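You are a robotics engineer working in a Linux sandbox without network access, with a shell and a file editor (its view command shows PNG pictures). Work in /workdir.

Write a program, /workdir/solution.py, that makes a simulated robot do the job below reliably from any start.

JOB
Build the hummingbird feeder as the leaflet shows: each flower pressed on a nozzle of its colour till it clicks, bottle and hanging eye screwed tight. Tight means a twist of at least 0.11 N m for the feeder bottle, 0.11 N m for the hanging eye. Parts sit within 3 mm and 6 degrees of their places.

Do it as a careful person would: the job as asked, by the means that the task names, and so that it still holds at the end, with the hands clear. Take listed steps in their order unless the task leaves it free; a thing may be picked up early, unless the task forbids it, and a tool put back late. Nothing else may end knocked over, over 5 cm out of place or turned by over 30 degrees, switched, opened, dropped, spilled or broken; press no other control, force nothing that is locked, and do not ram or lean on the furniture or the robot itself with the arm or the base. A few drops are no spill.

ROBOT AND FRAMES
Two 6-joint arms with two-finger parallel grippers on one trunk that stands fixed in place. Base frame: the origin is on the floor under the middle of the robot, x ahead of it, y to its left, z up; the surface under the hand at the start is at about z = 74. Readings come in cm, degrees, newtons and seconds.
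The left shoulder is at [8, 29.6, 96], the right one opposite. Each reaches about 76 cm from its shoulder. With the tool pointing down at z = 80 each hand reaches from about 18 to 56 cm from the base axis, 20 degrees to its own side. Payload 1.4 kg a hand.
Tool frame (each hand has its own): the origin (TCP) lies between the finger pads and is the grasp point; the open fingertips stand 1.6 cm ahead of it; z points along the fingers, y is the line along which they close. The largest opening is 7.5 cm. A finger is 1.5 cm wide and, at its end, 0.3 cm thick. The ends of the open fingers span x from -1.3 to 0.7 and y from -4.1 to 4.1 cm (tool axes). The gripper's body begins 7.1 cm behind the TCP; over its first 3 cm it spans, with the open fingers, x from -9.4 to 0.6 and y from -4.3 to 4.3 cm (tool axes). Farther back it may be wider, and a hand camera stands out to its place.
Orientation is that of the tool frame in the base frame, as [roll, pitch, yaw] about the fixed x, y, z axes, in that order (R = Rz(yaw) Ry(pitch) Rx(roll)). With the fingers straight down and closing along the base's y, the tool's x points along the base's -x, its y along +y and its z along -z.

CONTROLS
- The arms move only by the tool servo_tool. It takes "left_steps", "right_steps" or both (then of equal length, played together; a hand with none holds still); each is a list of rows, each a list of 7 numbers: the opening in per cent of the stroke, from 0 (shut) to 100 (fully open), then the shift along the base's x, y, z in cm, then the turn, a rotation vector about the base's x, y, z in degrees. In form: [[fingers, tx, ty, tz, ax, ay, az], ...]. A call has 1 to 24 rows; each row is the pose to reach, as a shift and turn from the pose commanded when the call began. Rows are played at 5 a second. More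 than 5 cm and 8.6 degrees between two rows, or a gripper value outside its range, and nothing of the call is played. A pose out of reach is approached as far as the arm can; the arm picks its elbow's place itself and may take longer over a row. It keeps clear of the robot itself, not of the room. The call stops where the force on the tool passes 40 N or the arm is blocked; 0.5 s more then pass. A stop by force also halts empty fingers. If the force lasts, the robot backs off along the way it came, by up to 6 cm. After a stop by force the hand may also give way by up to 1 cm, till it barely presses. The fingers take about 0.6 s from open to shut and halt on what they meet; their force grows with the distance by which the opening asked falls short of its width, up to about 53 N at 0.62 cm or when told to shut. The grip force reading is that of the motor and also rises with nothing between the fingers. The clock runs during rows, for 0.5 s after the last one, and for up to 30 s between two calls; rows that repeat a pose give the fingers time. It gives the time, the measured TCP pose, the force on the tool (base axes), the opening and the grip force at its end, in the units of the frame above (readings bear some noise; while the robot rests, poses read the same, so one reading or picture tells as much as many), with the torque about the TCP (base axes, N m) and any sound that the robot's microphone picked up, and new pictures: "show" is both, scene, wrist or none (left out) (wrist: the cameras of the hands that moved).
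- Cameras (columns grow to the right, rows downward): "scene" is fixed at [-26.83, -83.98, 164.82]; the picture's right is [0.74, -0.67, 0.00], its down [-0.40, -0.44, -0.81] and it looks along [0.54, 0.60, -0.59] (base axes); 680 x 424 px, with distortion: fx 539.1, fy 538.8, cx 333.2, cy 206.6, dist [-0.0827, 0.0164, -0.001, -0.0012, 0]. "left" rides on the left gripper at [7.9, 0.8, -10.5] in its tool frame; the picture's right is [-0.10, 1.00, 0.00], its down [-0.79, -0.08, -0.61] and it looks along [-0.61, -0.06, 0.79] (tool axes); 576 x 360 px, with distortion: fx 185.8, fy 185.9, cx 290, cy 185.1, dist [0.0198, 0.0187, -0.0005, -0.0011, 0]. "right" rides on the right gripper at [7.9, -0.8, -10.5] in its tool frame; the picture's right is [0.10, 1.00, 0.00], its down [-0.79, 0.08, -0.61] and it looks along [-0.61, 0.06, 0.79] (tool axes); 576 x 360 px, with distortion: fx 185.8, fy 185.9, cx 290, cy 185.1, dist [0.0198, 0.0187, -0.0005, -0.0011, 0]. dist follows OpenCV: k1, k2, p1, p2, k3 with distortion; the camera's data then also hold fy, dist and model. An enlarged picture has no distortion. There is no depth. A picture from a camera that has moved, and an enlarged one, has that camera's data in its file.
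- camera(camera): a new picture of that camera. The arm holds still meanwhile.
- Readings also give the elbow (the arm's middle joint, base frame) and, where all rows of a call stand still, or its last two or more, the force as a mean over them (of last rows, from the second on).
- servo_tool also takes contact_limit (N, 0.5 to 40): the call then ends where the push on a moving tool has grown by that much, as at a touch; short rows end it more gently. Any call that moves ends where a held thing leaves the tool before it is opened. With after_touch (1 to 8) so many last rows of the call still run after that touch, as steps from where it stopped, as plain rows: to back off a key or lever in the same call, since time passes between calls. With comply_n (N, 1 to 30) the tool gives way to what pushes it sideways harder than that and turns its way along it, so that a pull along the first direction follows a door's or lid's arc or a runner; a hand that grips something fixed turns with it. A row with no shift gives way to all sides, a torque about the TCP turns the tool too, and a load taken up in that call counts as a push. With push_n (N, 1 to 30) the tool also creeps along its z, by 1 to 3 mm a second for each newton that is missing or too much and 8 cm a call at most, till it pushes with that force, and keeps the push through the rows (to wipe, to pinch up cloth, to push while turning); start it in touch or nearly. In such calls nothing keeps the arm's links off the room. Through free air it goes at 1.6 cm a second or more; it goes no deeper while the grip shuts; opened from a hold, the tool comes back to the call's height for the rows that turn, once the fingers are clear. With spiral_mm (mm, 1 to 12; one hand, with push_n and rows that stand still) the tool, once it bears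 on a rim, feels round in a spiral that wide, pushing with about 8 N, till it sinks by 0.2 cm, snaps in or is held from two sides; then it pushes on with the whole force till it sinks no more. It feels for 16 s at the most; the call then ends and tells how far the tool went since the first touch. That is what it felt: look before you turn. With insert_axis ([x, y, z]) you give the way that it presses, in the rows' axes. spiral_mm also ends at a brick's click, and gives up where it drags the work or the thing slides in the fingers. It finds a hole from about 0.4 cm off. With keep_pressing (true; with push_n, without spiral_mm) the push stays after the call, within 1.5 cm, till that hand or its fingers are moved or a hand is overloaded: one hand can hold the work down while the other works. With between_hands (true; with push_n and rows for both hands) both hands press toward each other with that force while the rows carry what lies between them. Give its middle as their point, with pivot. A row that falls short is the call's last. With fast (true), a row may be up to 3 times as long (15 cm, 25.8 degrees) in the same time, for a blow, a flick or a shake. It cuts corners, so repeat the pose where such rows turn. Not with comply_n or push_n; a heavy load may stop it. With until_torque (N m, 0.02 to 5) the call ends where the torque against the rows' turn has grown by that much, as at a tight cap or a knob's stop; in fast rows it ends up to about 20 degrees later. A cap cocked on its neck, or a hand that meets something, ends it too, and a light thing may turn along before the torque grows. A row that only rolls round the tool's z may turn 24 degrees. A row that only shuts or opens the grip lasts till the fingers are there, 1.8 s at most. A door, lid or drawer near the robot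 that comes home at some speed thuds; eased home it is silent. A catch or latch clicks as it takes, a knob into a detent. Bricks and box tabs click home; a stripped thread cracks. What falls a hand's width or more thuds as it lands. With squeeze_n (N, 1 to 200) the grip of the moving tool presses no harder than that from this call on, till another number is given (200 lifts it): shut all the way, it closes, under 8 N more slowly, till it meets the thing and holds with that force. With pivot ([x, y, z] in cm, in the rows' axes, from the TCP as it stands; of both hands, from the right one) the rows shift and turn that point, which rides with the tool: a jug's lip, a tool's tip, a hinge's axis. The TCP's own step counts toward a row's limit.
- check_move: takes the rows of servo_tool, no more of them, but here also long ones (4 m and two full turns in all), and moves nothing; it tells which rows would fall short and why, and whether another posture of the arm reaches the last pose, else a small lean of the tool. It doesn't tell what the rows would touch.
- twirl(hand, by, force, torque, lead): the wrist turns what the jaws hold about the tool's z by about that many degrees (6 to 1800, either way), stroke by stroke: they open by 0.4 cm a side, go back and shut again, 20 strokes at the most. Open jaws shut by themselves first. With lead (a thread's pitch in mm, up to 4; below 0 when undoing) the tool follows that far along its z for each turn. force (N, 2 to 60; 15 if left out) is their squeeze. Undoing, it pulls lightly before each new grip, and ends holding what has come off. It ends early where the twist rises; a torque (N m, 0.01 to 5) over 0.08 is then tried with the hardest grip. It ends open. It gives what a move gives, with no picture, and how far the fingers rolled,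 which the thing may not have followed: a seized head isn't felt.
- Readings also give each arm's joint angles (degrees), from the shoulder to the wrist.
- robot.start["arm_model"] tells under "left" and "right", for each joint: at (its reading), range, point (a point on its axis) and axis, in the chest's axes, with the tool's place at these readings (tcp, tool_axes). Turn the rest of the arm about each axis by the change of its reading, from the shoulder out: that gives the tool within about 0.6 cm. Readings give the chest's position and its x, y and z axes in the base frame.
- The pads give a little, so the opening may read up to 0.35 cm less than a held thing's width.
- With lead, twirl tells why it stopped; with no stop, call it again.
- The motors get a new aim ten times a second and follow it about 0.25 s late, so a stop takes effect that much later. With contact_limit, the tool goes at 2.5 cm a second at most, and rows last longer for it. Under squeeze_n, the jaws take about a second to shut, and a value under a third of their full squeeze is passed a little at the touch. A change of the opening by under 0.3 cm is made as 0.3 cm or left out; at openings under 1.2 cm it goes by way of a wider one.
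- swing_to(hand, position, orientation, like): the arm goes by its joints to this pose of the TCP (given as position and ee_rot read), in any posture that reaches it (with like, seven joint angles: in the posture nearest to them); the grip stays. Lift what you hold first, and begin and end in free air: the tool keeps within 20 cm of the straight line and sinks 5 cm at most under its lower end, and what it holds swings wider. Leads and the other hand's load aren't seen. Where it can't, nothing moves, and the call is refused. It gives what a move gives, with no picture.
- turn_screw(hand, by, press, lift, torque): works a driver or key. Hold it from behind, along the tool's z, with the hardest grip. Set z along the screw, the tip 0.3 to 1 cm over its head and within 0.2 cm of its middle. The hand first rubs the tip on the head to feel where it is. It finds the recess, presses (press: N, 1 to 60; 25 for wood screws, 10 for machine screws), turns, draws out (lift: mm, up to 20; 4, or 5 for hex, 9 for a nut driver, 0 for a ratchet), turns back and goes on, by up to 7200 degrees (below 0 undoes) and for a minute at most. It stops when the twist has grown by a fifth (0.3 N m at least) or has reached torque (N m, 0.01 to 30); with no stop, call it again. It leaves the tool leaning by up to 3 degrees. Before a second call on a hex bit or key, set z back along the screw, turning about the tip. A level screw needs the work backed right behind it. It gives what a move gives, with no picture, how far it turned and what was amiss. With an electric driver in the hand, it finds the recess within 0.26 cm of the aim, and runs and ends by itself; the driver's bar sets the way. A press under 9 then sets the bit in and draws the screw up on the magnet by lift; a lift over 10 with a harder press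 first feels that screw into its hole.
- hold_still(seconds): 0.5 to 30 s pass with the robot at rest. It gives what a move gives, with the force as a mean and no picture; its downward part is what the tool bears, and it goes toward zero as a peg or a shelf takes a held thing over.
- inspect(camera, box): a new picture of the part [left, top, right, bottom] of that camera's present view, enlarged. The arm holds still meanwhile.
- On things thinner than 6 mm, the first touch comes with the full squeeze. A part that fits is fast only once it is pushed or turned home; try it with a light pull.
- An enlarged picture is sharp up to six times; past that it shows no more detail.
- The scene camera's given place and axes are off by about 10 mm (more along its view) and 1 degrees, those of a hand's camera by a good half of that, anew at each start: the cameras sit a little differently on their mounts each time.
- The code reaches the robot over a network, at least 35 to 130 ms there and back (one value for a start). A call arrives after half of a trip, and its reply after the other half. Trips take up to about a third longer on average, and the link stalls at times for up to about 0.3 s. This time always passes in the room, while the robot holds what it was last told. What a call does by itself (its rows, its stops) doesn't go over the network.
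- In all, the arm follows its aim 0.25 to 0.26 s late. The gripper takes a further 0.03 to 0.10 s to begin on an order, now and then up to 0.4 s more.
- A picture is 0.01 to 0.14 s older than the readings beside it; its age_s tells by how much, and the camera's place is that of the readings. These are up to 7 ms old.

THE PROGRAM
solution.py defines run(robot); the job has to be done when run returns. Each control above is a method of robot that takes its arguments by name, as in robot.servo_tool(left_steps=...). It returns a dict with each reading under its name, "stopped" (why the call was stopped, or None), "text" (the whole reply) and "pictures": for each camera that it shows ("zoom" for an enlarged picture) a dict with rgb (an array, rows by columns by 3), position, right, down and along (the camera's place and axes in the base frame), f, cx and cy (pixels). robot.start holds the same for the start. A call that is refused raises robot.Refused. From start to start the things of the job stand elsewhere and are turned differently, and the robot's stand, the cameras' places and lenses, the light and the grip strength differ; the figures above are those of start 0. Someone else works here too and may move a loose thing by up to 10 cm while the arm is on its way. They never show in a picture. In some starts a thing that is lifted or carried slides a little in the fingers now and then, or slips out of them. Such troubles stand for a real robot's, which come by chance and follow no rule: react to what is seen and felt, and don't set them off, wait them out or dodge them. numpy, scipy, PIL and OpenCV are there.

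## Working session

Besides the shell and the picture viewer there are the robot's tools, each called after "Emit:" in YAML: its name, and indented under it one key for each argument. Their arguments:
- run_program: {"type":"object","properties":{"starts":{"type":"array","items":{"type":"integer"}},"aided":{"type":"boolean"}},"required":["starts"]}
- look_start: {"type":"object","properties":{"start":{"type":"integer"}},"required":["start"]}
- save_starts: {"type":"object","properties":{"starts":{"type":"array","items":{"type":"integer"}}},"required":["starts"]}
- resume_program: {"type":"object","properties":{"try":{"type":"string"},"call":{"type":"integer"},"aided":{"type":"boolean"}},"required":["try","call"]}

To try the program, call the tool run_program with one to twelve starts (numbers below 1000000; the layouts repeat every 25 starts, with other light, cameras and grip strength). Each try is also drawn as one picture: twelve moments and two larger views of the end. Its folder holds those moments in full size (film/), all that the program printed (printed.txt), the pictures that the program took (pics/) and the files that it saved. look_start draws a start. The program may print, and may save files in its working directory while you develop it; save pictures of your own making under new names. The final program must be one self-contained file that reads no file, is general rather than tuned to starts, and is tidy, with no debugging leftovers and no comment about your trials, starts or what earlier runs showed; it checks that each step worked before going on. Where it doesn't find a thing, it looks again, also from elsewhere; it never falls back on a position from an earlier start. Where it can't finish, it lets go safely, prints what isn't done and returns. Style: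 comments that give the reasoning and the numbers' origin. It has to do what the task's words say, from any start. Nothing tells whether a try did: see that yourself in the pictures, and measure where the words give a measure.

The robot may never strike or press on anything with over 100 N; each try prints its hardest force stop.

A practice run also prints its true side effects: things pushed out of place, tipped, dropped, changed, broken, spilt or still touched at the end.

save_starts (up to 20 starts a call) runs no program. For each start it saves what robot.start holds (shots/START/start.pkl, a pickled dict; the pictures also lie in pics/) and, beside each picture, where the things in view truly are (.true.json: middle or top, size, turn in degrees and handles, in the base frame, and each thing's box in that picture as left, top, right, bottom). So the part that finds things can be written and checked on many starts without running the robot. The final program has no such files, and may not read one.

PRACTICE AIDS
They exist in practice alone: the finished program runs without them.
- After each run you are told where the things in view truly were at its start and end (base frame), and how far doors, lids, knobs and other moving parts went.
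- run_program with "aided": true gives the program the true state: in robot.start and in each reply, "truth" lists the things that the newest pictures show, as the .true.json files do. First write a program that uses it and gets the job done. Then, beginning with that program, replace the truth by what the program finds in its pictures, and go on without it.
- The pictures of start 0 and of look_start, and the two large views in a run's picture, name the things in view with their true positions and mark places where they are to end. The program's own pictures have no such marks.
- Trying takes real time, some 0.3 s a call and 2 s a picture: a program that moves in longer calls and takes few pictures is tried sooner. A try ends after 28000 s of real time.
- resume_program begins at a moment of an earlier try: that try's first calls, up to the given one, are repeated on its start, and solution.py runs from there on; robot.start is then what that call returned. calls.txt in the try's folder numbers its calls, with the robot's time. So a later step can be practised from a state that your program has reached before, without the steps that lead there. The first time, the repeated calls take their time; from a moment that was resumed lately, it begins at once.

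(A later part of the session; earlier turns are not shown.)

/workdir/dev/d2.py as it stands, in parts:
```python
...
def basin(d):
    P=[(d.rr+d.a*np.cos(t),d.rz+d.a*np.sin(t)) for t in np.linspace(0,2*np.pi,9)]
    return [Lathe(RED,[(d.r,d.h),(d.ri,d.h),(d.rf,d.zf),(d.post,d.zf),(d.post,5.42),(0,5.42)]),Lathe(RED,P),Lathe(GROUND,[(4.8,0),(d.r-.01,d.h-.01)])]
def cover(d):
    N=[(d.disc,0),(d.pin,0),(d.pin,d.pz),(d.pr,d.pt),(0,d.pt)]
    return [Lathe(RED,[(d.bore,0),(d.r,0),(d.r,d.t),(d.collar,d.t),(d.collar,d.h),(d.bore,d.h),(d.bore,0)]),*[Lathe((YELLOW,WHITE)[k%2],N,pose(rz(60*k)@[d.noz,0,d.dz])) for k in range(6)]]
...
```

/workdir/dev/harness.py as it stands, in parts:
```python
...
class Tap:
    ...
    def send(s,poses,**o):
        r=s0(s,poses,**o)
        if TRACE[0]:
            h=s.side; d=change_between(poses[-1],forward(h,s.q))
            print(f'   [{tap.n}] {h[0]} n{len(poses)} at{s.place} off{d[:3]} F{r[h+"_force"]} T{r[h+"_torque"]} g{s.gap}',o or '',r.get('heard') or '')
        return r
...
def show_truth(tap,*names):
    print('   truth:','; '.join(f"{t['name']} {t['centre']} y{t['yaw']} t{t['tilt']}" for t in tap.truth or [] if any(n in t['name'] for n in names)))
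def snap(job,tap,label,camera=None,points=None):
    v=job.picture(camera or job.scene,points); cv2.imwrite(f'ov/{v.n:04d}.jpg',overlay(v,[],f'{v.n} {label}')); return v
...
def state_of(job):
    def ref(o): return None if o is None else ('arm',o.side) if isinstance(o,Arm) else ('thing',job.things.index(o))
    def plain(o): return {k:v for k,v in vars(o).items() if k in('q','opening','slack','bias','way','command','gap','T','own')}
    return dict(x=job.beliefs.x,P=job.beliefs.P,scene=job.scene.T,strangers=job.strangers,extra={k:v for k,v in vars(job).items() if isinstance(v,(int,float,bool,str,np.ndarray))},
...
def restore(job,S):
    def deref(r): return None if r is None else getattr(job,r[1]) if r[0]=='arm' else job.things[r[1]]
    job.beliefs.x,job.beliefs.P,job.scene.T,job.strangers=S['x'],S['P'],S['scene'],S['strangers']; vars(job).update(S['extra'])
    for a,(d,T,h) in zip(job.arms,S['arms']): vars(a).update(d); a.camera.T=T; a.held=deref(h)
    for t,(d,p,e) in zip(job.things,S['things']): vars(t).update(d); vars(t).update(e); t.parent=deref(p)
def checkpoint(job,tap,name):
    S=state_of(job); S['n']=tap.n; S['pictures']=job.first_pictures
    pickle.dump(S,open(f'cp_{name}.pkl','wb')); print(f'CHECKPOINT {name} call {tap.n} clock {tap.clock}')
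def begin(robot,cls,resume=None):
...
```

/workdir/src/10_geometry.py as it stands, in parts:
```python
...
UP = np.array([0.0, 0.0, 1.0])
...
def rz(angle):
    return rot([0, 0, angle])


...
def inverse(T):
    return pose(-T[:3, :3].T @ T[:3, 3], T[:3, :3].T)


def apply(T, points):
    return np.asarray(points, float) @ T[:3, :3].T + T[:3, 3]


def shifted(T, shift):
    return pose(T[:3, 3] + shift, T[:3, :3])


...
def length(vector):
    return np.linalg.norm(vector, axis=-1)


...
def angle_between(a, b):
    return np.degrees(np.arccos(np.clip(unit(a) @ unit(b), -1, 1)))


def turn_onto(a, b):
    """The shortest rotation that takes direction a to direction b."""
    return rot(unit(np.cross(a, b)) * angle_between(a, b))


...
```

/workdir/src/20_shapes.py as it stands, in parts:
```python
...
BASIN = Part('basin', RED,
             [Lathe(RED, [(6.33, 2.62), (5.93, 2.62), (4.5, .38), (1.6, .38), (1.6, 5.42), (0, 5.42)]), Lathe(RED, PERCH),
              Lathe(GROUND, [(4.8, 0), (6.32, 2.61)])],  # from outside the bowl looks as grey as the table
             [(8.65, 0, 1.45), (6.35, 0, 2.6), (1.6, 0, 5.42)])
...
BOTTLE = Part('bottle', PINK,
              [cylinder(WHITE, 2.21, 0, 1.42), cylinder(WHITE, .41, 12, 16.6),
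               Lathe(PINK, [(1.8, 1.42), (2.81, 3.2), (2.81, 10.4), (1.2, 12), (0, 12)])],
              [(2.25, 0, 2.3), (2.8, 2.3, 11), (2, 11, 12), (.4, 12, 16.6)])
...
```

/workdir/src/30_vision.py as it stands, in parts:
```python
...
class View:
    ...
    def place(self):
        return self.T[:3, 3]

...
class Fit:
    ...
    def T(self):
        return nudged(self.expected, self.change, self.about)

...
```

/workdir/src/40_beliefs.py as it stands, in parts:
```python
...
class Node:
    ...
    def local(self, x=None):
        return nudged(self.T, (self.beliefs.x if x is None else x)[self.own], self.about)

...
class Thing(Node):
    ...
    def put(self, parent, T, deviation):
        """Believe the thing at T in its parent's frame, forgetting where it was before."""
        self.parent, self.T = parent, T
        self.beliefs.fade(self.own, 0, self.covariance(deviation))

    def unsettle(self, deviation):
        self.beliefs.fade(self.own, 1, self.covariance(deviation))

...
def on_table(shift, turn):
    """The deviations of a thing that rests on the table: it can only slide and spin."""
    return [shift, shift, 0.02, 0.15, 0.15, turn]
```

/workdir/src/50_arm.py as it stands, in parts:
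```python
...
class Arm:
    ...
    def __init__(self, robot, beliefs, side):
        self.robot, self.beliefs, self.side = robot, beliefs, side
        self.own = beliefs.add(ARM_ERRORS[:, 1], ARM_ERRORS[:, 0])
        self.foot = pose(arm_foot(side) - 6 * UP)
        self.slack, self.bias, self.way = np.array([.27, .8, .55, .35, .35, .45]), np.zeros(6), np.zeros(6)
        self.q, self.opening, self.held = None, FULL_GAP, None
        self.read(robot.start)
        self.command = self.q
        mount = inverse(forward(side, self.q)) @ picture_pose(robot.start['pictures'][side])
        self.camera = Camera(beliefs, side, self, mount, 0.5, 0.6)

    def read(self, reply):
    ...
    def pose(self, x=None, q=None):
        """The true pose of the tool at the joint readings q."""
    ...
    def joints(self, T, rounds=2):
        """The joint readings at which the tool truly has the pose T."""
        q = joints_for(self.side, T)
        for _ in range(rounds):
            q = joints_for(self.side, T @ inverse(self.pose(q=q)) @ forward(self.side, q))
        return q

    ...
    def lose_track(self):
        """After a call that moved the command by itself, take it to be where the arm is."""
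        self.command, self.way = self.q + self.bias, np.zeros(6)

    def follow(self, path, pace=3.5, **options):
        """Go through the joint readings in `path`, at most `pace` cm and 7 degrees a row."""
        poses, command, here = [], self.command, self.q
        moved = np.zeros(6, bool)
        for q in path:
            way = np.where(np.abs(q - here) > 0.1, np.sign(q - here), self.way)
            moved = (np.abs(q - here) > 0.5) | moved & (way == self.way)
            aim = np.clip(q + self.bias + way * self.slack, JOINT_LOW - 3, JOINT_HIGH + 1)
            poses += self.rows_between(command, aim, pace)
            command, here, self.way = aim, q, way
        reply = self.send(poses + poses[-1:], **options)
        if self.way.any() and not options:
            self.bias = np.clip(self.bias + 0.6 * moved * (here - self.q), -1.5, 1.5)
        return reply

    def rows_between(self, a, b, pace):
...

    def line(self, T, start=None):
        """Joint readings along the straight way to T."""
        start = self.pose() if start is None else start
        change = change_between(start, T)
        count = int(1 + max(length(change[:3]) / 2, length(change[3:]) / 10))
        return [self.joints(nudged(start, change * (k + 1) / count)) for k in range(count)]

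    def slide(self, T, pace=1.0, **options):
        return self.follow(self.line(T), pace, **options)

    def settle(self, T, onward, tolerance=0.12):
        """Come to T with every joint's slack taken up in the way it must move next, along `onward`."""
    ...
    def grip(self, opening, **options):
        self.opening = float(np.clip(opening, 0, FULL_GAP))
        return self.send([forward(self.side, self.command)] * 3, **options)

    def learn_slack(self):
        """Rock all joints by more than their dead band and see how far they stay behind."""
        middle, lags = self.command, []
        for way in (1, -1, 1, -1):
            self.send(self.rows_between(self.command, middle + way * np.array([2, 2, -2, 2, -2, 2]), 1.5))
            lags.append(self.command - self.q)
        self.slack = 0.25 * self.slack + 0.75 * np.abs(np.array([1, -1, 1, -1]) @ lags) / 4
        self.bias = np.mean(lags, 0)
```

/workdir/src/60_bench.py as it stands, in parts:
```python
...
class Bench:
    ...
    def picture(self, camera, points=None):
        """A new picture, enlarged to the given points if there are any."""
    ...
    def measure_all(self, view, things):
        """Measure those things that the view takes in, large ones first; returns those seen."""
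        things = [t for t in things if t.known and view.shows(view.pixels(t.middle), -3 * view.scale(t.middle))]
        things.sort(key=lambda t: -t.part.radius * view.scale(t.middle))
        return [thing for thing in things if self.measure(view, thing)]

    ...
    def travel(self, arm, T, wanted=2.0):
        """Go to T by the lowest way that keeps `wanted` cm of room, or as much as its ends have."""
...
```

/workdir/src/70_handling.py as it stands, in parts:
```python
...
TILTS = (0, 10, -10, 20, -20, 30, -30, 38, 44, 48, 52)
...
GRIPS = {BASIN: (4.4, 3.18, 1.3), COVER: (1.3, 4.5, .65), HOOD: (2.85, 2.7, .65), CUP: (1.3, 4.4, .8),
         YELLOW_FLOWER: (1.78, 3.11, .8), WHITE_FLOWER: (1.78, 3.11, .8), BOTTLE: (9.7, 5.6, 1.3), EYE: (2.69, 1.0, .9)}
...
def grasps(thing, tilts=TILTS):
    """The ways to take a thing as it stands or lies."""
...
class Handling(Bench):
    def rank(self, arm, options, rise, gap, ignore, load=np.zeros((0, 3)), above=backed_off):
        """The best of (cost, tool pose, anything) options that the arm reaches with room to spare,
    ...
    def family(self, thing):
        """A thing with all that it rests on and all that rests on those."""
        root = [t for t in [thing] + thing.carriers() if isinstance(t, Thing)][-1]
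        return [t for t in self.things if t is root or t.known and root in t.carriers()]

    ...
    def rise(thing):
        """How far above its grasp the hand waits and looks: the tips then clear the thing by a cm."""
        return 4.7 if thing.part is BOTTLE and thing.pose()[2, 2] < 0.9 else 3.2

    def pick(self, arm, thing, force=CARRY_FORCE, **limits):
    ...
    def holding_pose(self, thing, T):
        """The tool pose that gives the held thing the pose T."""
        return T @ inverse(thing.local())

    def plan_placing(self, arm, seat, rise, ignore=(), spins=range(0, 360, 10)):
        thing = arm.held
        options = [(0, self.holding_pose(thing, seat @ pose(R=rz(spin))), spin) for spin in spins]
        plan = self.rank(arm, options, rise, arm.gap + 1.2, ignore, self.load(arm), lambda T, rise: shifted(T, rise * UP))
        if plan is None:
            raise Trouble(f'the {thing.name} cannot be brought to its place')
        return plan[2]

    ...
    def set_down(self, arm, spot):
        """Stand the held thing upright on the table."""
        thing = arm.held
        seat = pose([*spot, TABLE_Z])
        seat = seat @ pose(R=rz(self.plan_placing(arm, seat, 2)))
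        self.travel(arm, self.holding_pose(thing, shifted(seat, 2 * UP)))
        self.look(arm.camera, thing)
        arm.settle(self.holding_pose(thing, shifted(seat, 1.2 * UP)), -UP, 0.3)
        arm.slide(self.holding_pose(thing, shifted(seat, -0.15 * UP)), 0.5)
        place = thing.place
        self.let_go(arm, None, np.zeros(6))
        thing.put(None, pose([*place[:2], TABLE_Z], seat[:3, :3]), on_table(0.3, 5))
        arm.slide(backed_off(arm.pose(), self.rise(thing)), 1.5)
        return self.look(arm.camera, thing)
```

```bash
cd /workdir; python3 - <<'E'
p='src/50_arm.py'; s=open(p).read()
s=s.replace('''    def follow(self, path, pace=3.5, **options):
        """Go through the joint readings in `path`, at most `pace` cm and 7 degrees a row."""
        poses, command, here = [], self.command, self.q
''','''    def follow(self, path, pace=3.5, touching=False):
        """Go through the joint readings in `path`, at most `pace` cm and 7 degrees a row."""
        poses, command, here = [], self.command, self.aim
''').replace('''        reply = self.send(poses + poses[-1:], **options)
        if self.way.any() and not options:
            self.bias = np.clip(self.bias + 0.6 * moved * (here - self.q), -1.5, 1.5)
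        return reply
''','''        self.aim = here
        reply = self.send(poses + poses[-1:])
        if not touching and not reply['stopped']:
            self.bias = np.clip(self.bias + 0.6 * moved * (here - self.q), -1.5, 1.5)
            self.aim = self.q
        return reply
''').replace("        self.command = self.q\n        mount","        self.command = self.aim = self.q\n        mount").replace("self.command, self.way = self.q + self.bias, np.zeros(6)","self.command, self.aim, self.way = self.q + self.bias, self.q, np.zeros(6)")
s=s.replace('''    def line(self, T, start=None):
        """Joint readings along the straight way to T."""
        start = self.pose() if start is None else start
''','''    def line(self, T):
        """Joint readings along the straight way to T."""
        start = self.pose(q=self.aim)
''').replace('''    def slide(self, T, pace=1.0, **options):
        return self.follow(self.line(T), pace, **options)
''','''    def slide(self, T, pace=1.0, touching=False):
        return self.follow(self.line(T), pace, touching)
''').replace("        self.bias = np.mean(lags, 0)\n","        self.bias, self.aim = np.mean(lags, 0), self.q\n")
open(p,'w').write(s)
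p='src/70_handling.py'; s=open(p).read()
s=s.replace("arm.slide(self.holding_pose(thing, shifted(seat, -0.15 * UP)), 0.5)","arm.slide(self.holding_pose(thing, shifted(seat, -0.15 * UP)), 0.5, touching=True)")
open(p,'w').write(s)
p='dev/harness.py'; s=open(p).read()
s=s.replace("vars(a).update(d); a.camera.T=T","vars(a).update(d); a.aim=d.get('aim',a.q); a.camera.T=T").replace("'command','gap'","'command','aim','gap'")
open(p,'w').write(s)
E
cat > dev/xl.py <<'E'
def align(job,arm,host,seat,entry,ignore,spins=range(0,360,10)):
    thing=arm.held
    spin=job.plan_placing(arm,host.pose()@seat,entry+.8,ignore,spins)
    at=lambda h: job.holding_pose(thing,host.pose()@shifted(seat,h*UP)@pose(R=rz(spin)))
    job.travel(arm,at(entry+1.5))
    job.measure_all(job.picture(arm.camera),job.family(host)+[thing])
    arm.settle(at(entry+.6),-UP)
    job.measure_all(job.picture(arm.camera),job.family(host)+[thing])
    rel=lambda: apply(inverse(host.pose()@seat),thing.place)
    print('rel',rel(),'tilt',angle_between(thing.pose()[:3,2],UP))
    if length(rel()[:2])>.1: arm.settle(at(entry+.6),-UP,.08); print('rel',rel())
    return at,rel
def erecting(job,arm,thing,most):
    axis=thing.pose()[:3,2]
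    options=[(.3*g.cost+angle_between(g.T[:3,2],-axis),g.T,g) for g in grasps(thing,TILTS+(-38,-44)) if angle_between(g.T[:3,2],-axis)<most]
    return job.rank(arm,options,job.rise(thing),options[0][2].opening,job.family(thing))
E
cat > dev/x5.py <<'E'
def experiment(robot):
    job,tap=begin(robot,Handling,'/workdir/runs/010_start10/cp_cover.pkl')
    job.cover.put(job.basin,pose([0,0,2.6],job.cover.local()[:3,:3]),[.15,.15,.05,.3,.3,2]); job.basin.unsettle(on_table(.3,0))
    arm=job.right; b=job.bottle; plain=job.plan_grasp
    job.plan_grasp=lambda arm,thing: erecting(job,arm,thing,75)
    job.pick(arm,b,30); show_truth(tap,'bottle'); print('in hand',angle_between(arm.pose()[:3,2],-b.pose()[:3,2]))
    print('down',job.set_down(arm,[42,-38])); show_truth(tap,'bottle'); snap(job,tap,'scene')
    job.plan_grasp=plain; GRIPS[BOTTLE]=(9.9,5.6,1.2); job.rise=lambda t:3.6
    job.pick(arm,b,30,tilts=(0,)); show_truth(tap,'bottle')
    at,rel=align(job,arm,job.basin,pose(4.35*UP),1.1,[job.cover,job.basin]); show_truth(tap,'bottle','basin')
    for h in (.6,0,-1):
        arm.slide(at(h),.2,True); print('rel',rel()); snap(job,tap,'on',job.scene,apply(b.pose(),b.part.skin*1.2)); show_truth(tap,'bottle','basin')
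    snap(job,tap,'on',arm.camera); checkpoint(job,tap,'on')
E
dev/mk x5.py; cat > dev/lg <<'E'
#!/bin/bash
# lg RUN [grep -v pattern]
cut -c1-${3:-200} /workdir/runs/$1*/log.txt | grep -v "${2:-^$}"
E
chmod +x dev/lg
```

```text
(no output)
```

Emit:
resume_program:
  try: "010_start10"
  call: 77
  aided: true

```text
start 10: the program ran to its end; ended at 206 s after 44 calls; force stops 0; side effects: feeder bottle is still touched; picture: runs/014_start10/film.png
truly, at the start (base frame, cm): feeder basin middle [34.2, 1.1, 76.7], turned -49.0 degrees; feeder cover middle [63.6, 5.3, 74.9], turned 80.0 degrees; rain hood middle [63.2, -15.2, 75.7], turned -91.0 degrees; ant cup middle [42.8, -22.2, 75.0], turned -12.0 degrees; yellow feeder flower middle [58.8, 18.0, 75.0], turned -136.0 degrees; white feeder flower middle [32.9, 17.4, 75.0], turned -37.0 degrees; yellow feeder flower middle [56.0, 31.7, 75.0], turned 20.0 degrees; white feeder flower middle [28.5, 37.0, 75.0], turned 98.0 degrees; yellow feeder flower middle [50.8, 41.0, 75.0], turned -179.0 degrees; white feeder flower middle [67.6, 35.3, 75.0], turned 25.0 degrees; feeder bottle middle [38.5, -34.3, 76.8], turned 39.0 degrees; hanging eye middle [51.7, -10.0, 74.9], turned -126.0 degrees
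truly, at the end (base frame, cm): feeder basin middle [30.7, -4.2, 76.7], turned -60.0 degrees; feeder cover middle [30.7, -4.2, 77.5], turned 48.0 degrees; rain hood middle [63.2, -15.2, 75.7], turned -91.0 degrees; ant cup middle [42.8, -22.2, 75.0], turned -12.0 degrees; yellow feeder flower middle [58.8, 18.0, 75.0], turned -136.0 degrees; white feeder flower middle [32.9, 17.4, 75.0], turned -37.0 degrees; yellow feeder flower middle [56.0, 31.7, 75.0], turned 20.0 degrees; white feeder flower middle [28.5, 37.0, 75.0], turned 98.0 degrees; yellow feeder flower middle [50.8, 41.0, 75.0], turned -179.0 degrees; white feeder flower middle [67.6, 35.3, 75.0], turned 25.0 degrees; feeder bottle middle [30.6, -4.2, 87.7], turned -130.0 degrees; hanging eye middle [51.7, -10.0, 74.9], turned -126.0 degrees; table football ball middle [63.6, -29.8, 76.3], turned 59.0 degrees; small wooden dish middle [63.8, -30.2, 75.4], turned -109.0 degrees
CHECKPOINT on call 121 clock 205.7
stat {'servo_tool': [31.0, 83.0], 'inspect': [9.0, 8.0], 'fit': [12.0, 0.0], 'camera': [4.0, 4.0]} real 98
```

```bash
cd /workdir; dev/lg 014; dev/ov 014 4 400 0-200
```

```text
   [79] l n29 at[16.28 55.14 98.94] off[ 0.33  0.09 -1.15] F[0.2, -0.9, -2.0] T[0.02, 0.0, -0.02] g5.7  
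   [80] r n20 at[ 39.59 -32.51  81.71] off[-0.39  0.21 -0.16] F[-6.1, -1.6, 1.2] T[0.07, -0.03, -0.06] g7.11  
      fit[81] right bottle n244 q0.97 s1.8 d[ 0.28  0.05  0.31 -0.27 -0.13 -0.06] sd[0.3  0.22 0.21] -> [0.01 0.01 0.03]
   [82] r n5 at[ 39.7  -32.98  82.  ] off[0.25 0.48 0.05] F[-2.0, -0.3, 1.6] T[0.05, 0.0, -0.08] g7.11  
   [83] r n7 at[ 38.49 -33.81  77.51] off[0.09 0.41 0.15] F[0.0, 0.9, 1.8] T[0.03, 0.02, -0.11] g7.11  
   [84] r n3 at[ 38.41 -33.96  77.37] off[ 0.01  0.26 -0.  ] F[1.1, 0.2, 2.0] T[0.11, -0.1, -0.05] g5.5 {'squeeze_n': 30} 
   [85] r n7 at[ 39.69 -32.94  81.8 ] off[-0.42 -0.32 -1.24] F[-0.2, -0.3, -3.2] T[0.0, -0.07, 0.07] g5.5  
      fit[86] right bottle n215 q0.85 s1.2 d[-0.11 -0.1   0.11  0.34 -0.42 -0.36] sd[0.13 0.12 0.16] -> [0.01 0.01 0.02]
   truth: feeder bottle [39.7, -33.5, 81.2] y-169.0 t89
in hand 58.840032082963006
   [87] r n22 at[ 41.04 -37.84  83.88] off[-0.32 -0.01 -0.42] F[-1.0, -0.2, 1.4] T[-0.02, 0.01, 0.05] g5.5  
      fit[88] right bottle n155 q0.73 s0.8 d[-0.03  0.01 -0.01 -0.08  0.25  0.  ] sd[0.07 0.04 0.04] -> [0.03 0.01 0.02]
   [89] r n5 at[ 41.49 -37.88  83.5 ] off[-0.11  0.3  -0.37] F[0.7, 1.8, 2.3] T[0.03, 0.09, -0.04] g5.5  
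   [90] r n4 at[ 41.7  -37.82  82.47] off[ 0.    0.19 -0.15] F[-0.4, 0.1, 3.1] T[0.1, 0.11, 0.06] g5.5  
   [91] r n3 at[ 41.72 -37.83  82.41] off[ 0.02  0.18 -0.22] F[-0.1, -0.4, 2.7] T[0.05, 0.03, 0.02] g6.7  
   [92] r n5 at[ 40.35 -37.89  86.37] off[ 0.28 -0.08 -0.17] F[3.3, -0.6, -2.3] T[0.02, -0.04, -0.07] g6.7  
      fit[93] right bottle n139 q0.64 s1.0 d[-0.09 -0.14 -0.19  0.19 -0.02 -0.1 ] sd[0.53 0.42 0.26] -> [0.05 0.01 0.02]
down True
   truth: feeder bottle [42.7, -38.6, 82.3] y170.0 t0
   [95] r n14 at[ 41.99 -37.83  88.01] off[0.23 0.12 0.27] F[1.4, -0.9, 1.7] T[0.03, 0.05, 0.04] g7.1  
      fit[96] right bottle n117 q0.86 s3.1 d[ 0.78 -0.05  0.03 -0.03  0.08  0.22] sd[0.26 0.16 0.16] -> [0.03 0.01 0.04]
   [97] r n5 at[ 42.15 -38.25  87.84] off[0.2  0.41 0.2 ] F[-2.6, 1.9, 1.2] T[0.08, -0.03, -0.05] g7.1  
   [98] r n5 at[ 42.22 -38.23  87.96] off[0.19 0.33 0.33] F[-0.9, 1.6, 1.5] T[0.06, -0.01, -0.05] g7.1  
   [99] r n5 at[ 42.44 -38.17  87.97] off[0.38 0.3  0.43] F[0.1, 1.3, 2.4] T[0.07, 0.04, -0.05] g7.1  
   [100] r n5 at[ 42.34 -38.27  87.94] off[0.37 0.15 0.49] F[0.5, 0.0, 1.2] T[0.07, 0.02, -0.03] g7.1  
   [101] r n5 at[ 42.16 -37.89  84.21] off[ 0.14 -0.13  0.42] F[0.2, -1.8, 3.6] T[0.12, -0.08, 0.04] g7.1  
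   [102] r n3 at[ 42.09 -37.98  84.2 ] off[ 0.07 -0.22  0.41] F[-2.9, 1.0, 2.0] T[0.03, -0.07, -0.01] g5.5 {'squeeze_n': 30} 
   [103] r n6 at[ 42.18 -38.13  87.55] off[-0.37  0.24 -1.2 ] F[-1.1, -0.2, -2.2] T[0.0, -0.04, 0.04] g5.5  
      fit[104] right bottle n81 q0.78 s0.4 d[ 0.02 -0.01 -0.03 -0.26  0.32 -0.  ] sd[0.15 0.09 0.16] -> [0.03 0.01 0.03]
   truth: feeder bottle [42.9, -38.6, 85.6] y169.0 t0
   [105] r n16 at[29.25 -3.98 91.17] off[-0.11 -0.04  0.26] F[-0.9, -2.3, 1.1] T[-0.05, 0.01, -0.03] g5.5  
      fit[106] right basin n315 q0.62 s1.6 d[ 0.14 -0.48  0.09 -0.15 -0.06  0.  ] sd[0.34 0.34 0.15] -> [0.03 0.02 0.04]
      fit[106] right cover n194 q0.87 s1.9 d[ 0.   -0.1   0.22  0.03 -0.13 -0.18] sd[0.16 0.16 0.12] -> [0.02 0.02 0.07]
      fit[106] right bottle n67 q0.77 s0.4 d[ 0.01 -0.01 -0.01 -0.   -0.08 -0.  ] sd[0.05 0.06 0.07] -> [0.02 0.03 0.04]
   [107] r n5 at[29.66 -4.64 90.04] off[ 0.01 -0.2   0.01] F[0.2, -0.9, 0.7] T[-0.07, -0.03, 0.04] g5.5  
   [108] r n5 at[29.98 -4.46 90.11] off[ 0.24 -0.06 -0.08] F[-0.1, 0.0, 0.7] T[-0.06, 0.01, 0.01] g5.5  
   [109] r n5 at[29.97 -4.47 90.35] off[0.34 0.   0.07] F[0.3, -0.3, 1.8] T[-0.05, -0.07, 0.03] g5.5  
   [110] r n5 at[29.87 -4.57 90.23] off[ 0.34 -0.03 -0.02] F[1.8, -0.3, 0.9] T[-0.06, -0.04, 0.03] g5.5  
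      fit[111] right basin n252 q0.81 s0.6 d[-0.05  0.01 -0.   -0.09  0.08 -0.  ] sd[0.09 0.09 0.11] -> [0.02 0.02 0.03]
      fit[111] right cover n198 q0.89 s1.3 d[-0.04 -0.03  0.13  0.04 -0.04 -0.02] sd[0.07 0.08 0.11] -> [0.02 0.02 0.06]
      fit[111] right bottle n66 q0.76 s0.3 d[ 0.01 -0.   -0.01  0.01 -0.03  0.  ] sd[0.04 0.05 0.06] -> [0.02 0.03 0.03]
rel [0.07 0.1  1.6 ] tilt 0.13582728372576
   [112] r n5 at[29.68 -4.46 90.31] off[0.22 0.07 0.03] F[-0.3, -1.9, 0.7] T[-0.06, -0.02, 0.04] g5.5  
   [113] r n5 at[29.77 -4.7  90.17] off[ 0.26 -0.11 -0.11] F[1.8, 2.5, 0.4] T[-0.09, 0.0, 0.01] g5.5  
   [114] r n5 at[29.77 -4.62 90.29] off[ 0.26 -0.1  -0.06] F[0.7, 0.0, 1.7] T[-0.06, 0.0, 0.05] g5.5  
rel [ 0.05 -0.01  1.7 ]
   truth: feeder basin [30.5, -4.4, 76.7] y-60.0 t0; feeder bottle [30.4, -4.5, 88.6] y-130.0 t0
   [115] r n7 at[29.79 -4.48 89.5 ] off[0.27 0.01 0.25] F[0.3, 0.4, 3.5] T[-0.05, 0.06, 0.04] g5.5  
rel [-0.06  0.07  0.91]
   truth: feeder basin [30.6, -4.3, 76.8] y-60.0 t1; feeder bottle [30.4, -4.4, 87.8] y-130.0 t1
   [117] r n5 at[29.8  -4.46 89.47] off[0.28 0.02 0.83] F[3.0, 1.6, 6.5] T[-0.12, 0.2, -0.01] g5.5  
rel [-0.07  0.09  0.88]
   truth: feeder basin [30.6, -4.3, 76.8] y-60.0 t1; feeder bottle [30.4, -4.4, 87.8] y-130.0 t1
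   [119] r n7 at[29.95 -4.3  89.34] off[0.43 0.18 1.71] F[5.1, 4.9, 11.9] T[0.02, 0.33, 0.0] g5.5  
rel [-0.18  0.42  0.75]
   truth: feeder basin [30.7, -4.2, 76.7] y-60.0 t0; feeder bottle [30.6, -4.2, 87.7] y-130.0 t0
CHECKPOINT on call 121 clock 205.7
stat {'servo_tool': [31.0, 83.0], 'inspect': [9.0, 8.0], 'fit': [12.0, 0.0], 'camera': [4.0, 4.0]} real 98
13 
```

View /workdir/pics/a.png

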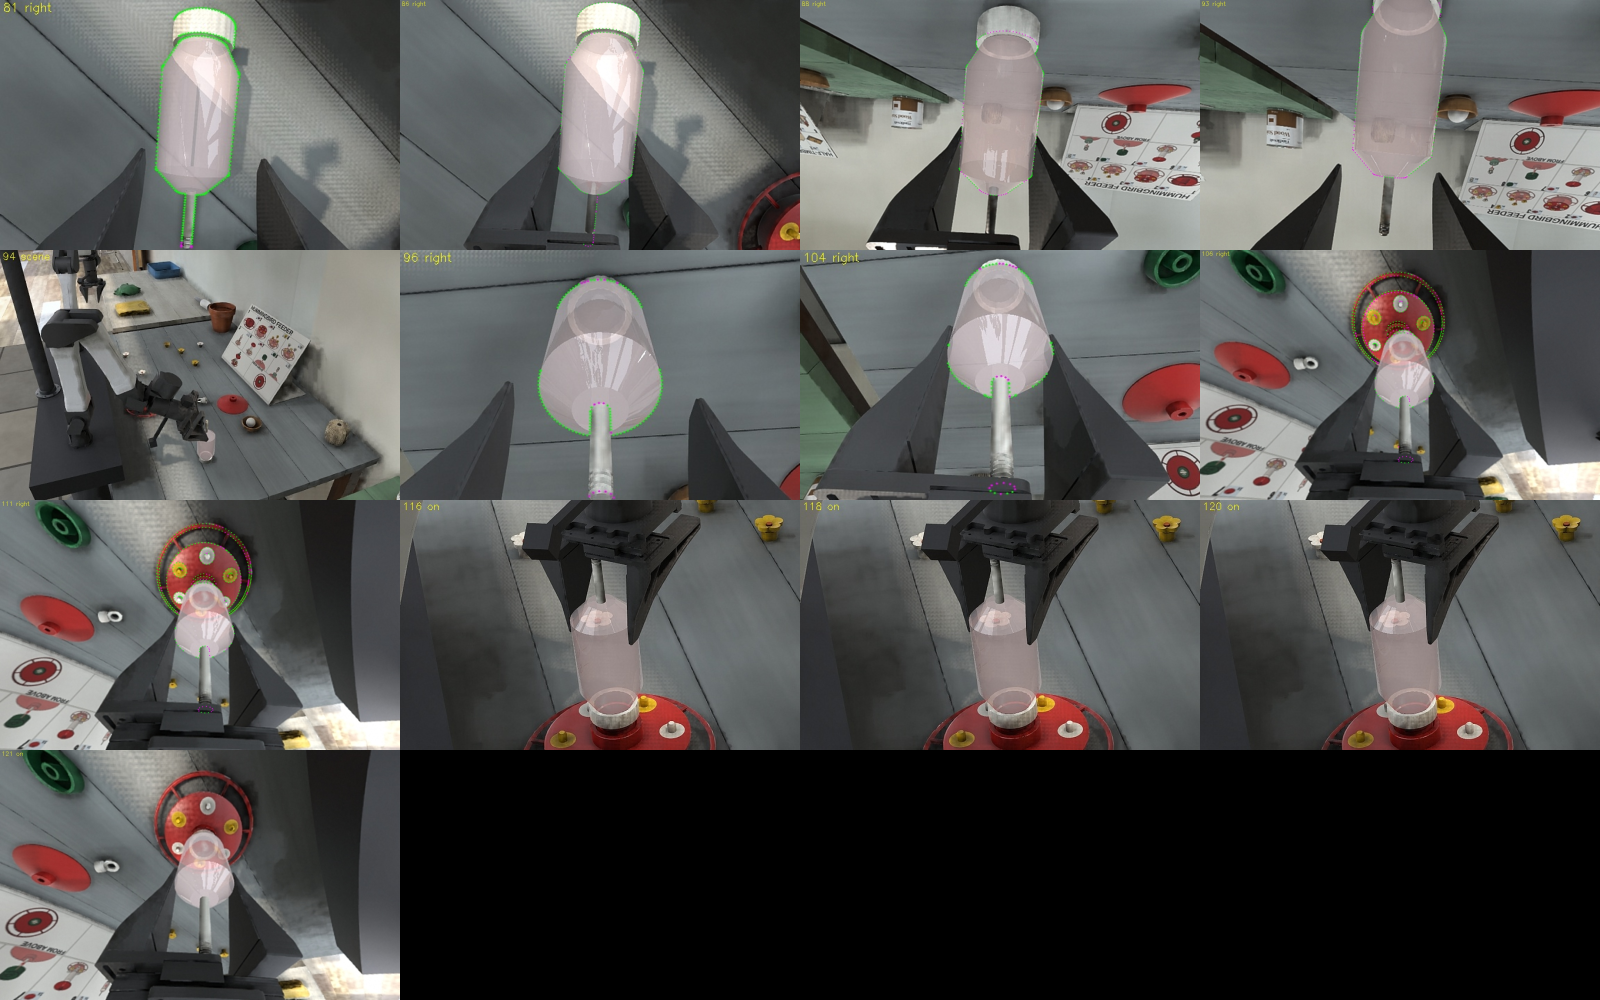

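```bash
cd /workdir; cat > dev/x6.py <<'E'
def experiment(robot):
    job,tap=begin(robot,Handling,'/workdir/runs/014_start10/cp_on.pkl')
    arm=job.right; b=job.bottle; print(arm.q)
    def tr(): job.picture(job.scene,apply(job.basin.pose(),np.r_[BASIN.skin,[[0,0,20]]])); show_truth(tap,'bottle','basin','cover')
    axis=b.place*[1,1,0]+[.1,-.1,0]
    def turned(T,a,dz=0): return shifted(pose(axis)@pose(R=rz(a))@pose(-axis)@T,dz*UP)
    T=shifted(arm.pose(),-.6*UP); arm.slide(T,.5,True); tr()
    def stroke(T,until):
        while arm.aim[5]>until:
            T=turned(T,-40); arm.slide(T,3,True); print('roll',arm.q[5],arm.aim[5]); tr()
        return T
    for k in range(3):
        T=stroke(T,-70)
        arm.slide(shifted(T,(arm.place[2]-T[2,3])*UP),1,True); arm.grip(7.1)
        T=pose(arm.place,T[:3,:3])
        path=[arm.joints(turned(T,a)) for a in range(10,int(100-arm.q[5]),10)]; arm.follow(path); T=arm.pose(q=path[-1])
        arm.grip(0,squeeze_n=30); T=shifted(T,-.6*UP); tr()
E
dev/mk x6.py
```

```text
(no output)
```

Emit:
resume_program:
  try: "014_start10"
  call: 121
  aided: true

```text
start 10: the program ran to its end; ended at 281 s after 42 calls; force stops 0; side effects: feeder bottle is still touched; picture: runs/015_start10/film.png
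truly, at the start (base frame, cm): feeder basin middle [34.2, 1.1, 76.7], turned -49.0 degrees; feeder cover middle [63.6, 5.3, 74.9], turned 80.0 degrees; rain hood middle [63.2, -15.2, 75.7], turned -91.0 degrees; ant cup middle [42.8, -22.2, 75.0], turned -12.0 degrees; yellow feeder flower middle [58.8, 18.0, 75.0], turned -136.0 degrees; white feeder flower middle [32.9, 17.4, 75.0], turned -37.0 degrees; yellow feeder flower middle [56.0, 31.7, 75.0], turned 20.0 degrees; white feeder flower middle [28.5, 37.0, 75.0], turned 98.0 degrees; yellow feeder flower middle [50.8, 41.0, 75.0], turned -179.0 degrees; white feeder flower middle [67.6, 35.3, 75.0], turned 25.0 degrees; feeder bottle middle [38.5, -34.3, 76.8], turned 39.0 degrees; hanging eye middle [51.7, -10.0, 74.9], turned -126.0 degrees
truly, at the end (base frame, cm): feeder basin middle [31.0, -4.0, 76.7], turned -95.0 degrees; feeder cover middle [31.1, -4.1, 77.5], turned 14.0 degrees; rain hood middle [63.2, -15.2, 75.7], turned -91.0 degrees; ant cup middle [42.8, -22.2, 75.0], turned -12.0 degrees; yellow feeder flower middle [58.8, 18.0, 75.0], turned -136.0 degrees; white feeder flower middle [32.9, 17.4, 75.0], turned -37.0 degrees; yellow feeder flower middle [56.0, 31.7, 75.0], turned 20.0 degrees; white feeder flower middle [28.5, 37.0, 75.0], turned 98.0 degrees; yellow feeder flower middle [50.8, 41.0, 75.0], turned -179.0 degrees; white feeder flower middle [67.6, 35.3, 75.0], turned 25.0 degrees; feeder bottle middle [31.0, -4.0, 87.3], turned 150.0 degrees; hanging eye middle [51.7, -10.0, 74.9], turned -126.0 degrees; table football ball middle [63.6, -29.8, 76.3], turned 59.0 degrees
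   truth: feeder basin [31.0, -4.0, 76.7] y-95.0 t0; feeder cover [31.1, -4.1, 77.5] y14.0 t0; feeder bottle [31.0, -4.0, 87.3] y150.0 t0
stat {'servo_tool': [27.0, 106.0], 'inspect': [15.0, 18.0]} real 124
```

```bash
cd /workdir; dev/lg 015 | sed 's/feeder //g' | head -70
```

```text
[47.32 29.77 85.97 64.03 -1.19  1.78]
   [122] r n7 at[29.93 -4.28 89.46] off[-0.07 -0.4  -0.64] F[-1.0, -1.3, -2.0] T[-0.09, 0.0, 0.02] g5.5  
   truth: basin [30.6, -4.2, 76.7] y-60.0 t0; cover [30.7, -4.2, 77.5] y48.0 t0; bottle [30.6, -4.2, 87.8] y-130.0 t0
   [124] r n11 at[30.01 -4.19 89.48] off[-0.08 -0.13 -0.24] F[1.8, 1.9, 1.0] T[-0.09, 0.09, 0.05] g5.5  
roll -34.17931664318235 -34.326206823271406
   truth: basin [30.7, -4.1, 76.8] y-72.0 t1; cover [30.8, -4.1, 77.6] y36.0 t1; bottle [30.6, -4.2, 87.7] y-170.0 t1
   [126] r n9 at[30.07 -3.86 89.46] off[-0.22 -0.11 -0.22] F[3.0, 2.6, 2.3] T[-0.16, 0.14, 0.08] g5.5  
roll -71.02836467492772 -71.6480663466176
   truth: basin [30.7, -4.0, 76.7] y-71.0 t0; cover [30.7, -4.0, 77.5] y37.0 t0; bottle [30.6, -4.1, 87.7] y150.0 t0
   [128] r n3 at[30.07 -3.84 89.5 ] off[-0.43 -0.27 -1.34] F[0.0, 0.5, -4.1] T[0.01, 0.02, 0.04] g5.5  
   [129] r n3 at[30.15 -3.77 89.59] off[-0.35 -0.2  -1.25] F[-0.7, -0.2, -1.8] T[-0.01, -0.03, 0.05] g7.1  
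   [131] r n35 at[30.48 -4.2  89.97] off[ 0.02 -0.06 -0.52] F[3.6, 3.4, 0.1] T[-0.04, 0.07, -0.08] g7.1  
   [132] r n3 at[30.41 -4.15 89.9 ] off[-0.05 -0.01 -0.59] F[2.6, 3.7, 0.1] T[-0.06, 0.12, -0.05] g5.42 {'squeeze_n': 30} 
   truth: basin [30.7, -4.1, 76.7] y-71.0 t0; cover [30.7, -4.0, 77.5] y37.0 t0; bottle [30.7, -4.1, 87.7] y150.0 t0
   [134] r n9 at[30.33 -4.47 89.83] off[-0.31  0.02  0.6 ] F[-4.1, -4.6, 1.7] T[0.0, 0.15, 0.06] g5.42  
roll 47.38027898619109 47.23535327678012
   truth: basin [30.6, -4.3, 76.7] y-78.0 t0; cover [30.6, -4.3, 77.5] y30.0 t0; bottle [30.5, -4.3, 87.6] y110.0 t0
   [136] r n11 at[30.21 -4.47 89.81] off[-0.21 -0.1   0.58] F[-3.3, -3.6, 2.8] T[-0.12, 0.11, 0.1] g5.42  
roll 11.180330934107518 10.808175669348305
   truth: basin [30.6, -4.3, 76.7] y-79.0 t0; cover [30.6, -4.3, 77.5] y29.0 t0; bottle [30.5, -4.4, 87.6] y70.0 t0
   [138] r n11 at[30.11 -4.37 89.85] off[-0.15 -0.15  0.16] F[4.7, 4.2, 4.8] T[-0.17, 0.15, 0.1] g5.42  
roll -24.66102152367346 -25.086037576875608
   truth: basin [30.6, -4.3, 76.7] y-79.0 t0; cover [30.6, -4.3, 77.5] y29.0 t0; bottle [30.5, -4.4, 87.5] y30.0 t0
   [140] r n11 at[30.13 -4.11 89.81] off[-0.23 -0.12  0.12] F[3.9, 3.3, 4.5] T[-0.27, 0.14, 0.07] g5.42  
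roll -61.22424499584503 -61.89755318048779
   truth: basin [30.6, -4.2, 76.7] y-79.0 t0; cover [30.6, -4.2, 77.5] y29.0 t0; bottle [30.5, -4.2, 87.5] y-9.0 t0
   [142] r n11 at[30.12 -4.1  89.76] off[-0.45 -0.23  0.08] F[4.0, 1.7, 5.0] T[-0.36, 0.19, 0.08] g5.42  
roll -100.90307444270627 -101.04582365326091
   truth: basin [30.7, -4.2, 76.8] y-80.0 t1; cover [30.7, -4.2, 77.6] y28.0 t1; bottle [30.6, -4.3, 87.5] y-50.0 t1
   [144] r n3 at[30.28 -4.08 89.92] off[-0.52 -0.38 -0.99] F[-2.1, -2.3, -0.2] T[-0.01, 0.03, 0.02] g5.42  
   [145] r n3 at[30.31 -4.06 89.93] off[-0.48 -0.36 -0.98] F[-1.5, -1.2, -2.1] T[-0.03, 0.02, 0.02] g7.12  
   [147] r n39 at[30.39 -3.95 90.04] off[-0.   -0.06 -0.57] F[3.8, 3.1, 0.3] T[0.0, 0.05, -0.04] g7.12  
   [148] r n3 at[30.36 -3.92 90.04] off[-0.03 -0.03 -0.57] F[1.3, 2.1, 0.1] T[0.02, 0.03, -0.02] g5.5 {'squeeze_n': 30} 
   truth: basin [30.8, -4.1, 76.7] y-80.0 t0; cover [30.9, -4.1, 77.5] y28.0 t0; bottle [30.8, -4.1, 87.4] y-50.0 t0
   [150] r n11 at[30.59 -4.11 89.97] off[-0.2   0.07  0.48] F[-2.9, -3.0, 1.4] T[-0.02, 0.14, 0.03] g5.5  
roll 38.47566022755771 37.92328266062109
   truth: basin [30.8, -4.2, 76.7] y-93.0 t0; cover [30.9, -4.3, 77.5] y15.0 t0; bottle [30.8, -4.3, 87.4] y-90.0 t0
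   [152] r n11 at[30.7  -4.29 89.99] off[-0.06 -0.06  0.5 ] F[-1.1, -2.2, 2.3] T[-0.14, 0.15, 0.12] g5.5  
roll 2.675676489863587 2.097029135328331
   truth: basin [30.9, -4.5, 76.7] y-96.0 t0; cover [30.9, -4.5, 77.5] y12.0 t0; bottle [30.8, -4.5, 87.4] y-130.0 t0
   [154] r n11 at[30.59 -4.37 90.04] off[-0.04 -0.04  0.08] F[1.0, 1.1, 0.9] T[-0.12, 0.06, 0.11] g5.5  
roll -33.167445640082775 -33.64743957033718
   truth: basin [30.8, -4.3, 76.8] y-96.0 t1; cover [30.8, -4.4, 77.6] y12.0 t1; bottle [30.7, -4.4, 87.4] y-170.0 t1
   [156] r n11 at[30.43 -4.39 89.99] off[-0.16 -0.07  0.04] F[3.6, 3.3, 3.7] T[-0.33, 0.15, 0.08] g5.5  
roll -70.12141155594838 -70.8323811169218
   truth: basin [30.7, -4.2, 76.8] y-95.0 t1; cover [30.7, -4.2, 77.6] y14.0 t1; bottle [30.6, -4.3, 87.3] y150.0 t1
   [158] r n3 at[30.37 -4.45 90.14] off[-0.44 -0.31 -0.92] F[-2.8, -1.4, -3.8] T[0.01, 0.0, 0.06] g5.5  
   [159] r n3 at[30.36 -4.46 90.1 ] off[-0.45 -0.32 -0.96] F[0.0, -0.8, -0.4] T[0.01, -0.01, 0.0] g7.1  
   [161] r n33 at[30.48 -3.62 90.07] off[-0.04 -0.06 -0.64] F[3.3, 4.9, 1.2] T[-0.03, 0.07, -0.05] g7.1  
   [162] r n3 at[30.39 -3.71 90.08] off[-0.13 -0.15 -0.63] F[1.4, 0.1, 0.9] T[0.0, 0.03, -0.05] g5.49 {'squeeze_n': 30} 
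   truth: basin [31.0, -4.0, 76.7] y-95.0 t0; cover [31.1, -4.1, 77.5] y14.0 t0; bottle [31.0, -4.0, 87.3] y150.0 t0
stat {'servo_tool': [27.0, 106.0], 'inspect': [15.0, 18.0]} real 124
```

```bash
cd /workdir; cat > dev/x6.py <<'E'
def experiment(robot):
    job,tap=begin(robot,Handling,'/workdir/runs/014_start10/cp_on.pkl')
    arm=job.right; b=job.bottle; print(arm.q)
    def tr(): job.picture(job.scene,apply(job.basin.pose(),np.r_[BASIN.skin,[[0,0,20]]])); show_truth(tap,'bottle','basin')
    axis=b.place*[1,1,0]+[.1,-.1,0]
    def turned(T,a,dz=0): return shifted(pose(axis)@pose(R=rz(a))@pose(-axis)@T,dz*UP)
    T=shifted(arm.pose(),.1*UP); arm.slide(T,.5,True); arm.grip(7.1); arm.slide(shifted(T,.5*UP)); tr()
    for k in range(4):
        r=arm.read(tap.twirl(hand='right',by=360,force=15,lead=4,torque=.2)); print(r['text'][:200].replace('\n',' | ') if k==0 else ''); tr()
E
dev/mk x6.py
```

```text
(no output)
```

Emit:
resume_program:
  try: "014_start10"
  call: 121
  aided: true

```text
start 10: the program ran to its end; ended at 377 s after 12 calls; force stops 0; side effects: feeder bottle is still touched; picture: runs/016_start10/film.png
truly, at the start (base frame, cm): feeder basin middle [34.2, 1.1, 76.7], turned -49.0 degrees; feeder cover middle [63.6, 5.3, 74.9], turned 80.0 degrees; rain hood middle [63.2, -15.2, 75.7], turned -91.0 degrees; ant cup middle [42.8, -22.2, 75.0], turned -12.0 degrees; yellow feeder flower middle [58.8, 18.0, 75.0], turned -136.0 degrees; white feeder flower middle [32.9, 17.4, 75.0], turned -37.0 degrees; yellow feeder flower middle [56.0, 31.7, 75.0], turned 20.0 degrees; white feeder flower middle [28.5, 37.0, 75.0], turned 98.0 degrees; yellow feeder flower middle [50.8, 41.0, 75.0], turned -179.0 degrees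; white feeder flower middle [67.6, 35.3, 75.0], turned 25.0 degrees; feeder bottle middle [38.5, -34.3, 76.8], turned 39.0 degrees; hanging eye middle [51.7, -10.0, 74.9], turned -126.0 degrees
truly, at the end (base frame, cm): feeder basin middle [31.7, -3.7, 76.7], turned -168.0 degrees; feeder cover middle [31.7, -3.8, 77.5], turned -60.0 degrees; rain hood middle [63.2, -15.2, 75.7], turned -91.0 degrees; ant cup middle [42.8, -22.2, 75.0], turned -12.0 degrees; yellow feeder flower middle [58.8, 18.0, 75.0], turned -136.0 degrees; white feeder flower middle [32.9, 17.4, 75.0], turned -37.0 degrees; yellow feeder flower middle [56.0, 31.7, 75.0], turned 20.0 degrees; white feeder flower middle [28.5, 37.0, 75.0], turned 98.0 degrees; yellow feeder flower middle [50.8, 41.0, 75.0], turned -179.0 degrees; white feeder flower middle [67.6, 35.3, 75.0], turned 25.0 degrees; feeder bottle middle [31.7, -3.7, 87.7], turned 112.0 degrees; hanging eye middle [51.7, -10.0, 74.9], turned -126.0 degrees; table football ball middle [63.6, -29.8, 76.3], turned 59.0 degrees; small wooden dish middle [63.8, -30.2, 75.4], turned -109.0 degrees
   truth: feeder basin [31.7, -3.7, 76.7] y-168.0 t0; feeder bottle [31.7, -3.7, 87.7] y112.0 t0
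stat {'servo_tool': [3.0, 8.0], 'inspect': [5.0, 8.0], 'twirl': [4.0, 190.0]} real 206
```

```bash
cd /workdir; dev/lg 016 xx 400| sed 's/feeder //g' | head -70; tail -12 runs/016*/calls.txt
```

```text
[47.32 29.77 85.97 64.03 -1.19  1.78]
   [122] r n8 at[30.05 -4.18 89.78] off[ 0.07 -0.28 -1.02] F[-2.0, -1.4, -3.1] T[0.01, -0.06, 0.05] g5.5  
   [123] r n3 at[30.13 -4.16 89.75] off[ 0.15 -0.26 -1.05] F[1.4, 1.4, 0.1] T[-0.05, 0.03, -0.02] g7.1  
   [124] r n2 at[29.88 -4.32 90.1 ] off[-0.08 -0.4  -1.2 ] F[0.0, -0.8, -3.1] T[0.0, -0.07, 0.03] g7.1  
   truth: basin [30.9, -3.9, 76.7] y-60.0 t0; bottle [30.9, -3.9, 87.7] y-130.0 t0
   [126] {'hand': 'right', 'by': 360, 'force': 15, 'lead': 4, 'torque': 0.2} z 89.88 F [3.6, 3.1, 0.9] T [-0.08, 0.05, 0.01] gap 5.48 14.3
   [126] twirl the arm has no room for the strokes {'fingers rolled': 115.0, 'strokes': 5}
clock: 243.7 | left_position: [16.56, 56.29, 99.84] | left_ee_rot: [179.0, 2.6, -109.7] | left_force: [-0.4, 0.8, -0.9] | left_torque: [0.03, -0.02, -0.01] | left_finger_gap: 5.7 | left_finger_force: 0.0 | left_joi
   truth: basin [31.0, -4.1, 76.7] y-163.0 t0; bottle [31.0, -4.1, 87.7] y118.0 t0
   [128] {'hand': 'right', 'by': 360, 'force': 15, 'lead': 4, 'torque': 0.2} z 90.19 F [-0.2, -0.3, 1.0] T [-0.12, 0.09, 0.03] gap 5.46 15.0
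   [128] twirl the arm has no room for the strokes {'fingers rolled': 3.0, 'strokes': 3}

   truth: basin [31.3, -4.0, 76.7] y-166.0 t0; bottle [31.3, -4.0, 87.7] y115.0 t0
   [130] {'hand': 'right', 'by': 360, 'force': 15, 'lead': 4, 'torque': 0.2} z 89.55 F [-1.4, 0.7, 2.5] T [0.01, -0.12, 0.02] gap 5.46 14.9
   [130] twirl the arm has no room for the strokes {'fingers rolled': 3.0, 'strokes': 3}

   truth: basin [31.5, -3.8, 76.7] y-168.0 t0; bottle [31.5, -3.8, 87.7] y113.0 t0
   [132] {'hand': 'right', 'by': 360, 'force': 15, 'lead': 4, 'torque': 0.2} z 89.54 F [2.2, 1.8, -0.1] T [-0.04, 0.04, 0.02] gap 5.45 14.0
   [132] twirl the arm has no room for the strokes {'fingers rolled': 3.0, 'strokes': 3}

   truth: basin [31.7, -3.7, 76.7] y-168.0 t0; bottle [31.7, -3.7, 87.7] y112.0 t0
stat {'servo_tool': [3.0, 8.0], 'inspect': [5.0, 8.0], 'twirl': [4.0, 190.0]} real 206
122 208.4 s servo_tool
123 210.3 s servo_tool
124 211.3 s servo_tool
125 211.5 s inspect
126 243.7 s twirl
127 243.9 s inspect
128 296.8 s twirl
129 297.2 s inspect
130 351.8 s twirl
131 352.0 s inspect
132 377.0 s twirl
133 377.1 s inspect
```

```bash
cd /workdir; cat > dev/x6.py <<'E'
def experiment(robot):
    job,tap=begin(robot,Handling,'/workdir/runs/014_start10/cp_on.pkl')
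    arm=job.right; b=job.bottle; TRACE[0]=False
    def tr(label=''):
        r=arm.reply; job.picture(job.scene,apply(job.basin.pose(),np.r_[BASIN.skin,[[0,0,20]]])); t={k['name'].split()[-1]:k for k in tap.truth}
        print(tap.n,label,f"q{arm.q[5]:.0f} z{arm.place[2]:.2f} F{r['right_force']} Tz{r['right_torque'][2]} basin{t['basin']['centre']} y{t['basin']['yaw']} t{t['basin']['tilt']} bot z{t['bottle']['centre'][2]} rel{(t['basin']['yaw']-t['bottle']['yaw'])%360}",r.get('heard') or '')
    axis=b.place*[1,1,0]+[.1,-.1,0]
    def turned(T,a,dz=0): return shifted(pose(axis)@pose(R=rz(a))@pose(-axis)@T,dz*UP)
    T=arm.pose(); T[:3,:3]=turn_onto(T[:3,2],-UP)@T[:3,:3]
    for k,depth in enumerate((1.5,1.5,1.5,1.5,1.5,1.5,1.5,2.5,3.5)):
        T[2,3]=arm.place[2]; arm.slide(shifted(T,-depth*UP),1,True); tr(f'push{depth}')
        while arm.aim[5]>-80:
            T=turned(T,-(min(arm.aim[5]+100,200) if k<4 else 35)); arm.slide(shifted(T,-depth*UP),3,True); tr()
        arm.slide(shifted(T,(arm.place[2]-T[2,3]-.2)*UP),1,True); arm.grip(7.1)
        T[2,3]=arm.place[2]
        path=[arm.joints(turned(T,a)) for a in range(10,int(105-arm.q[5]),10)]; arm.follow(path); T=arm.pose(q=path[-1])
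        arm.grip(0,squeeze_n=40)
        if k==4: checkpoint(job,tap,'turned')
E
dev/mk x6.py
```

```text
(no output)
```

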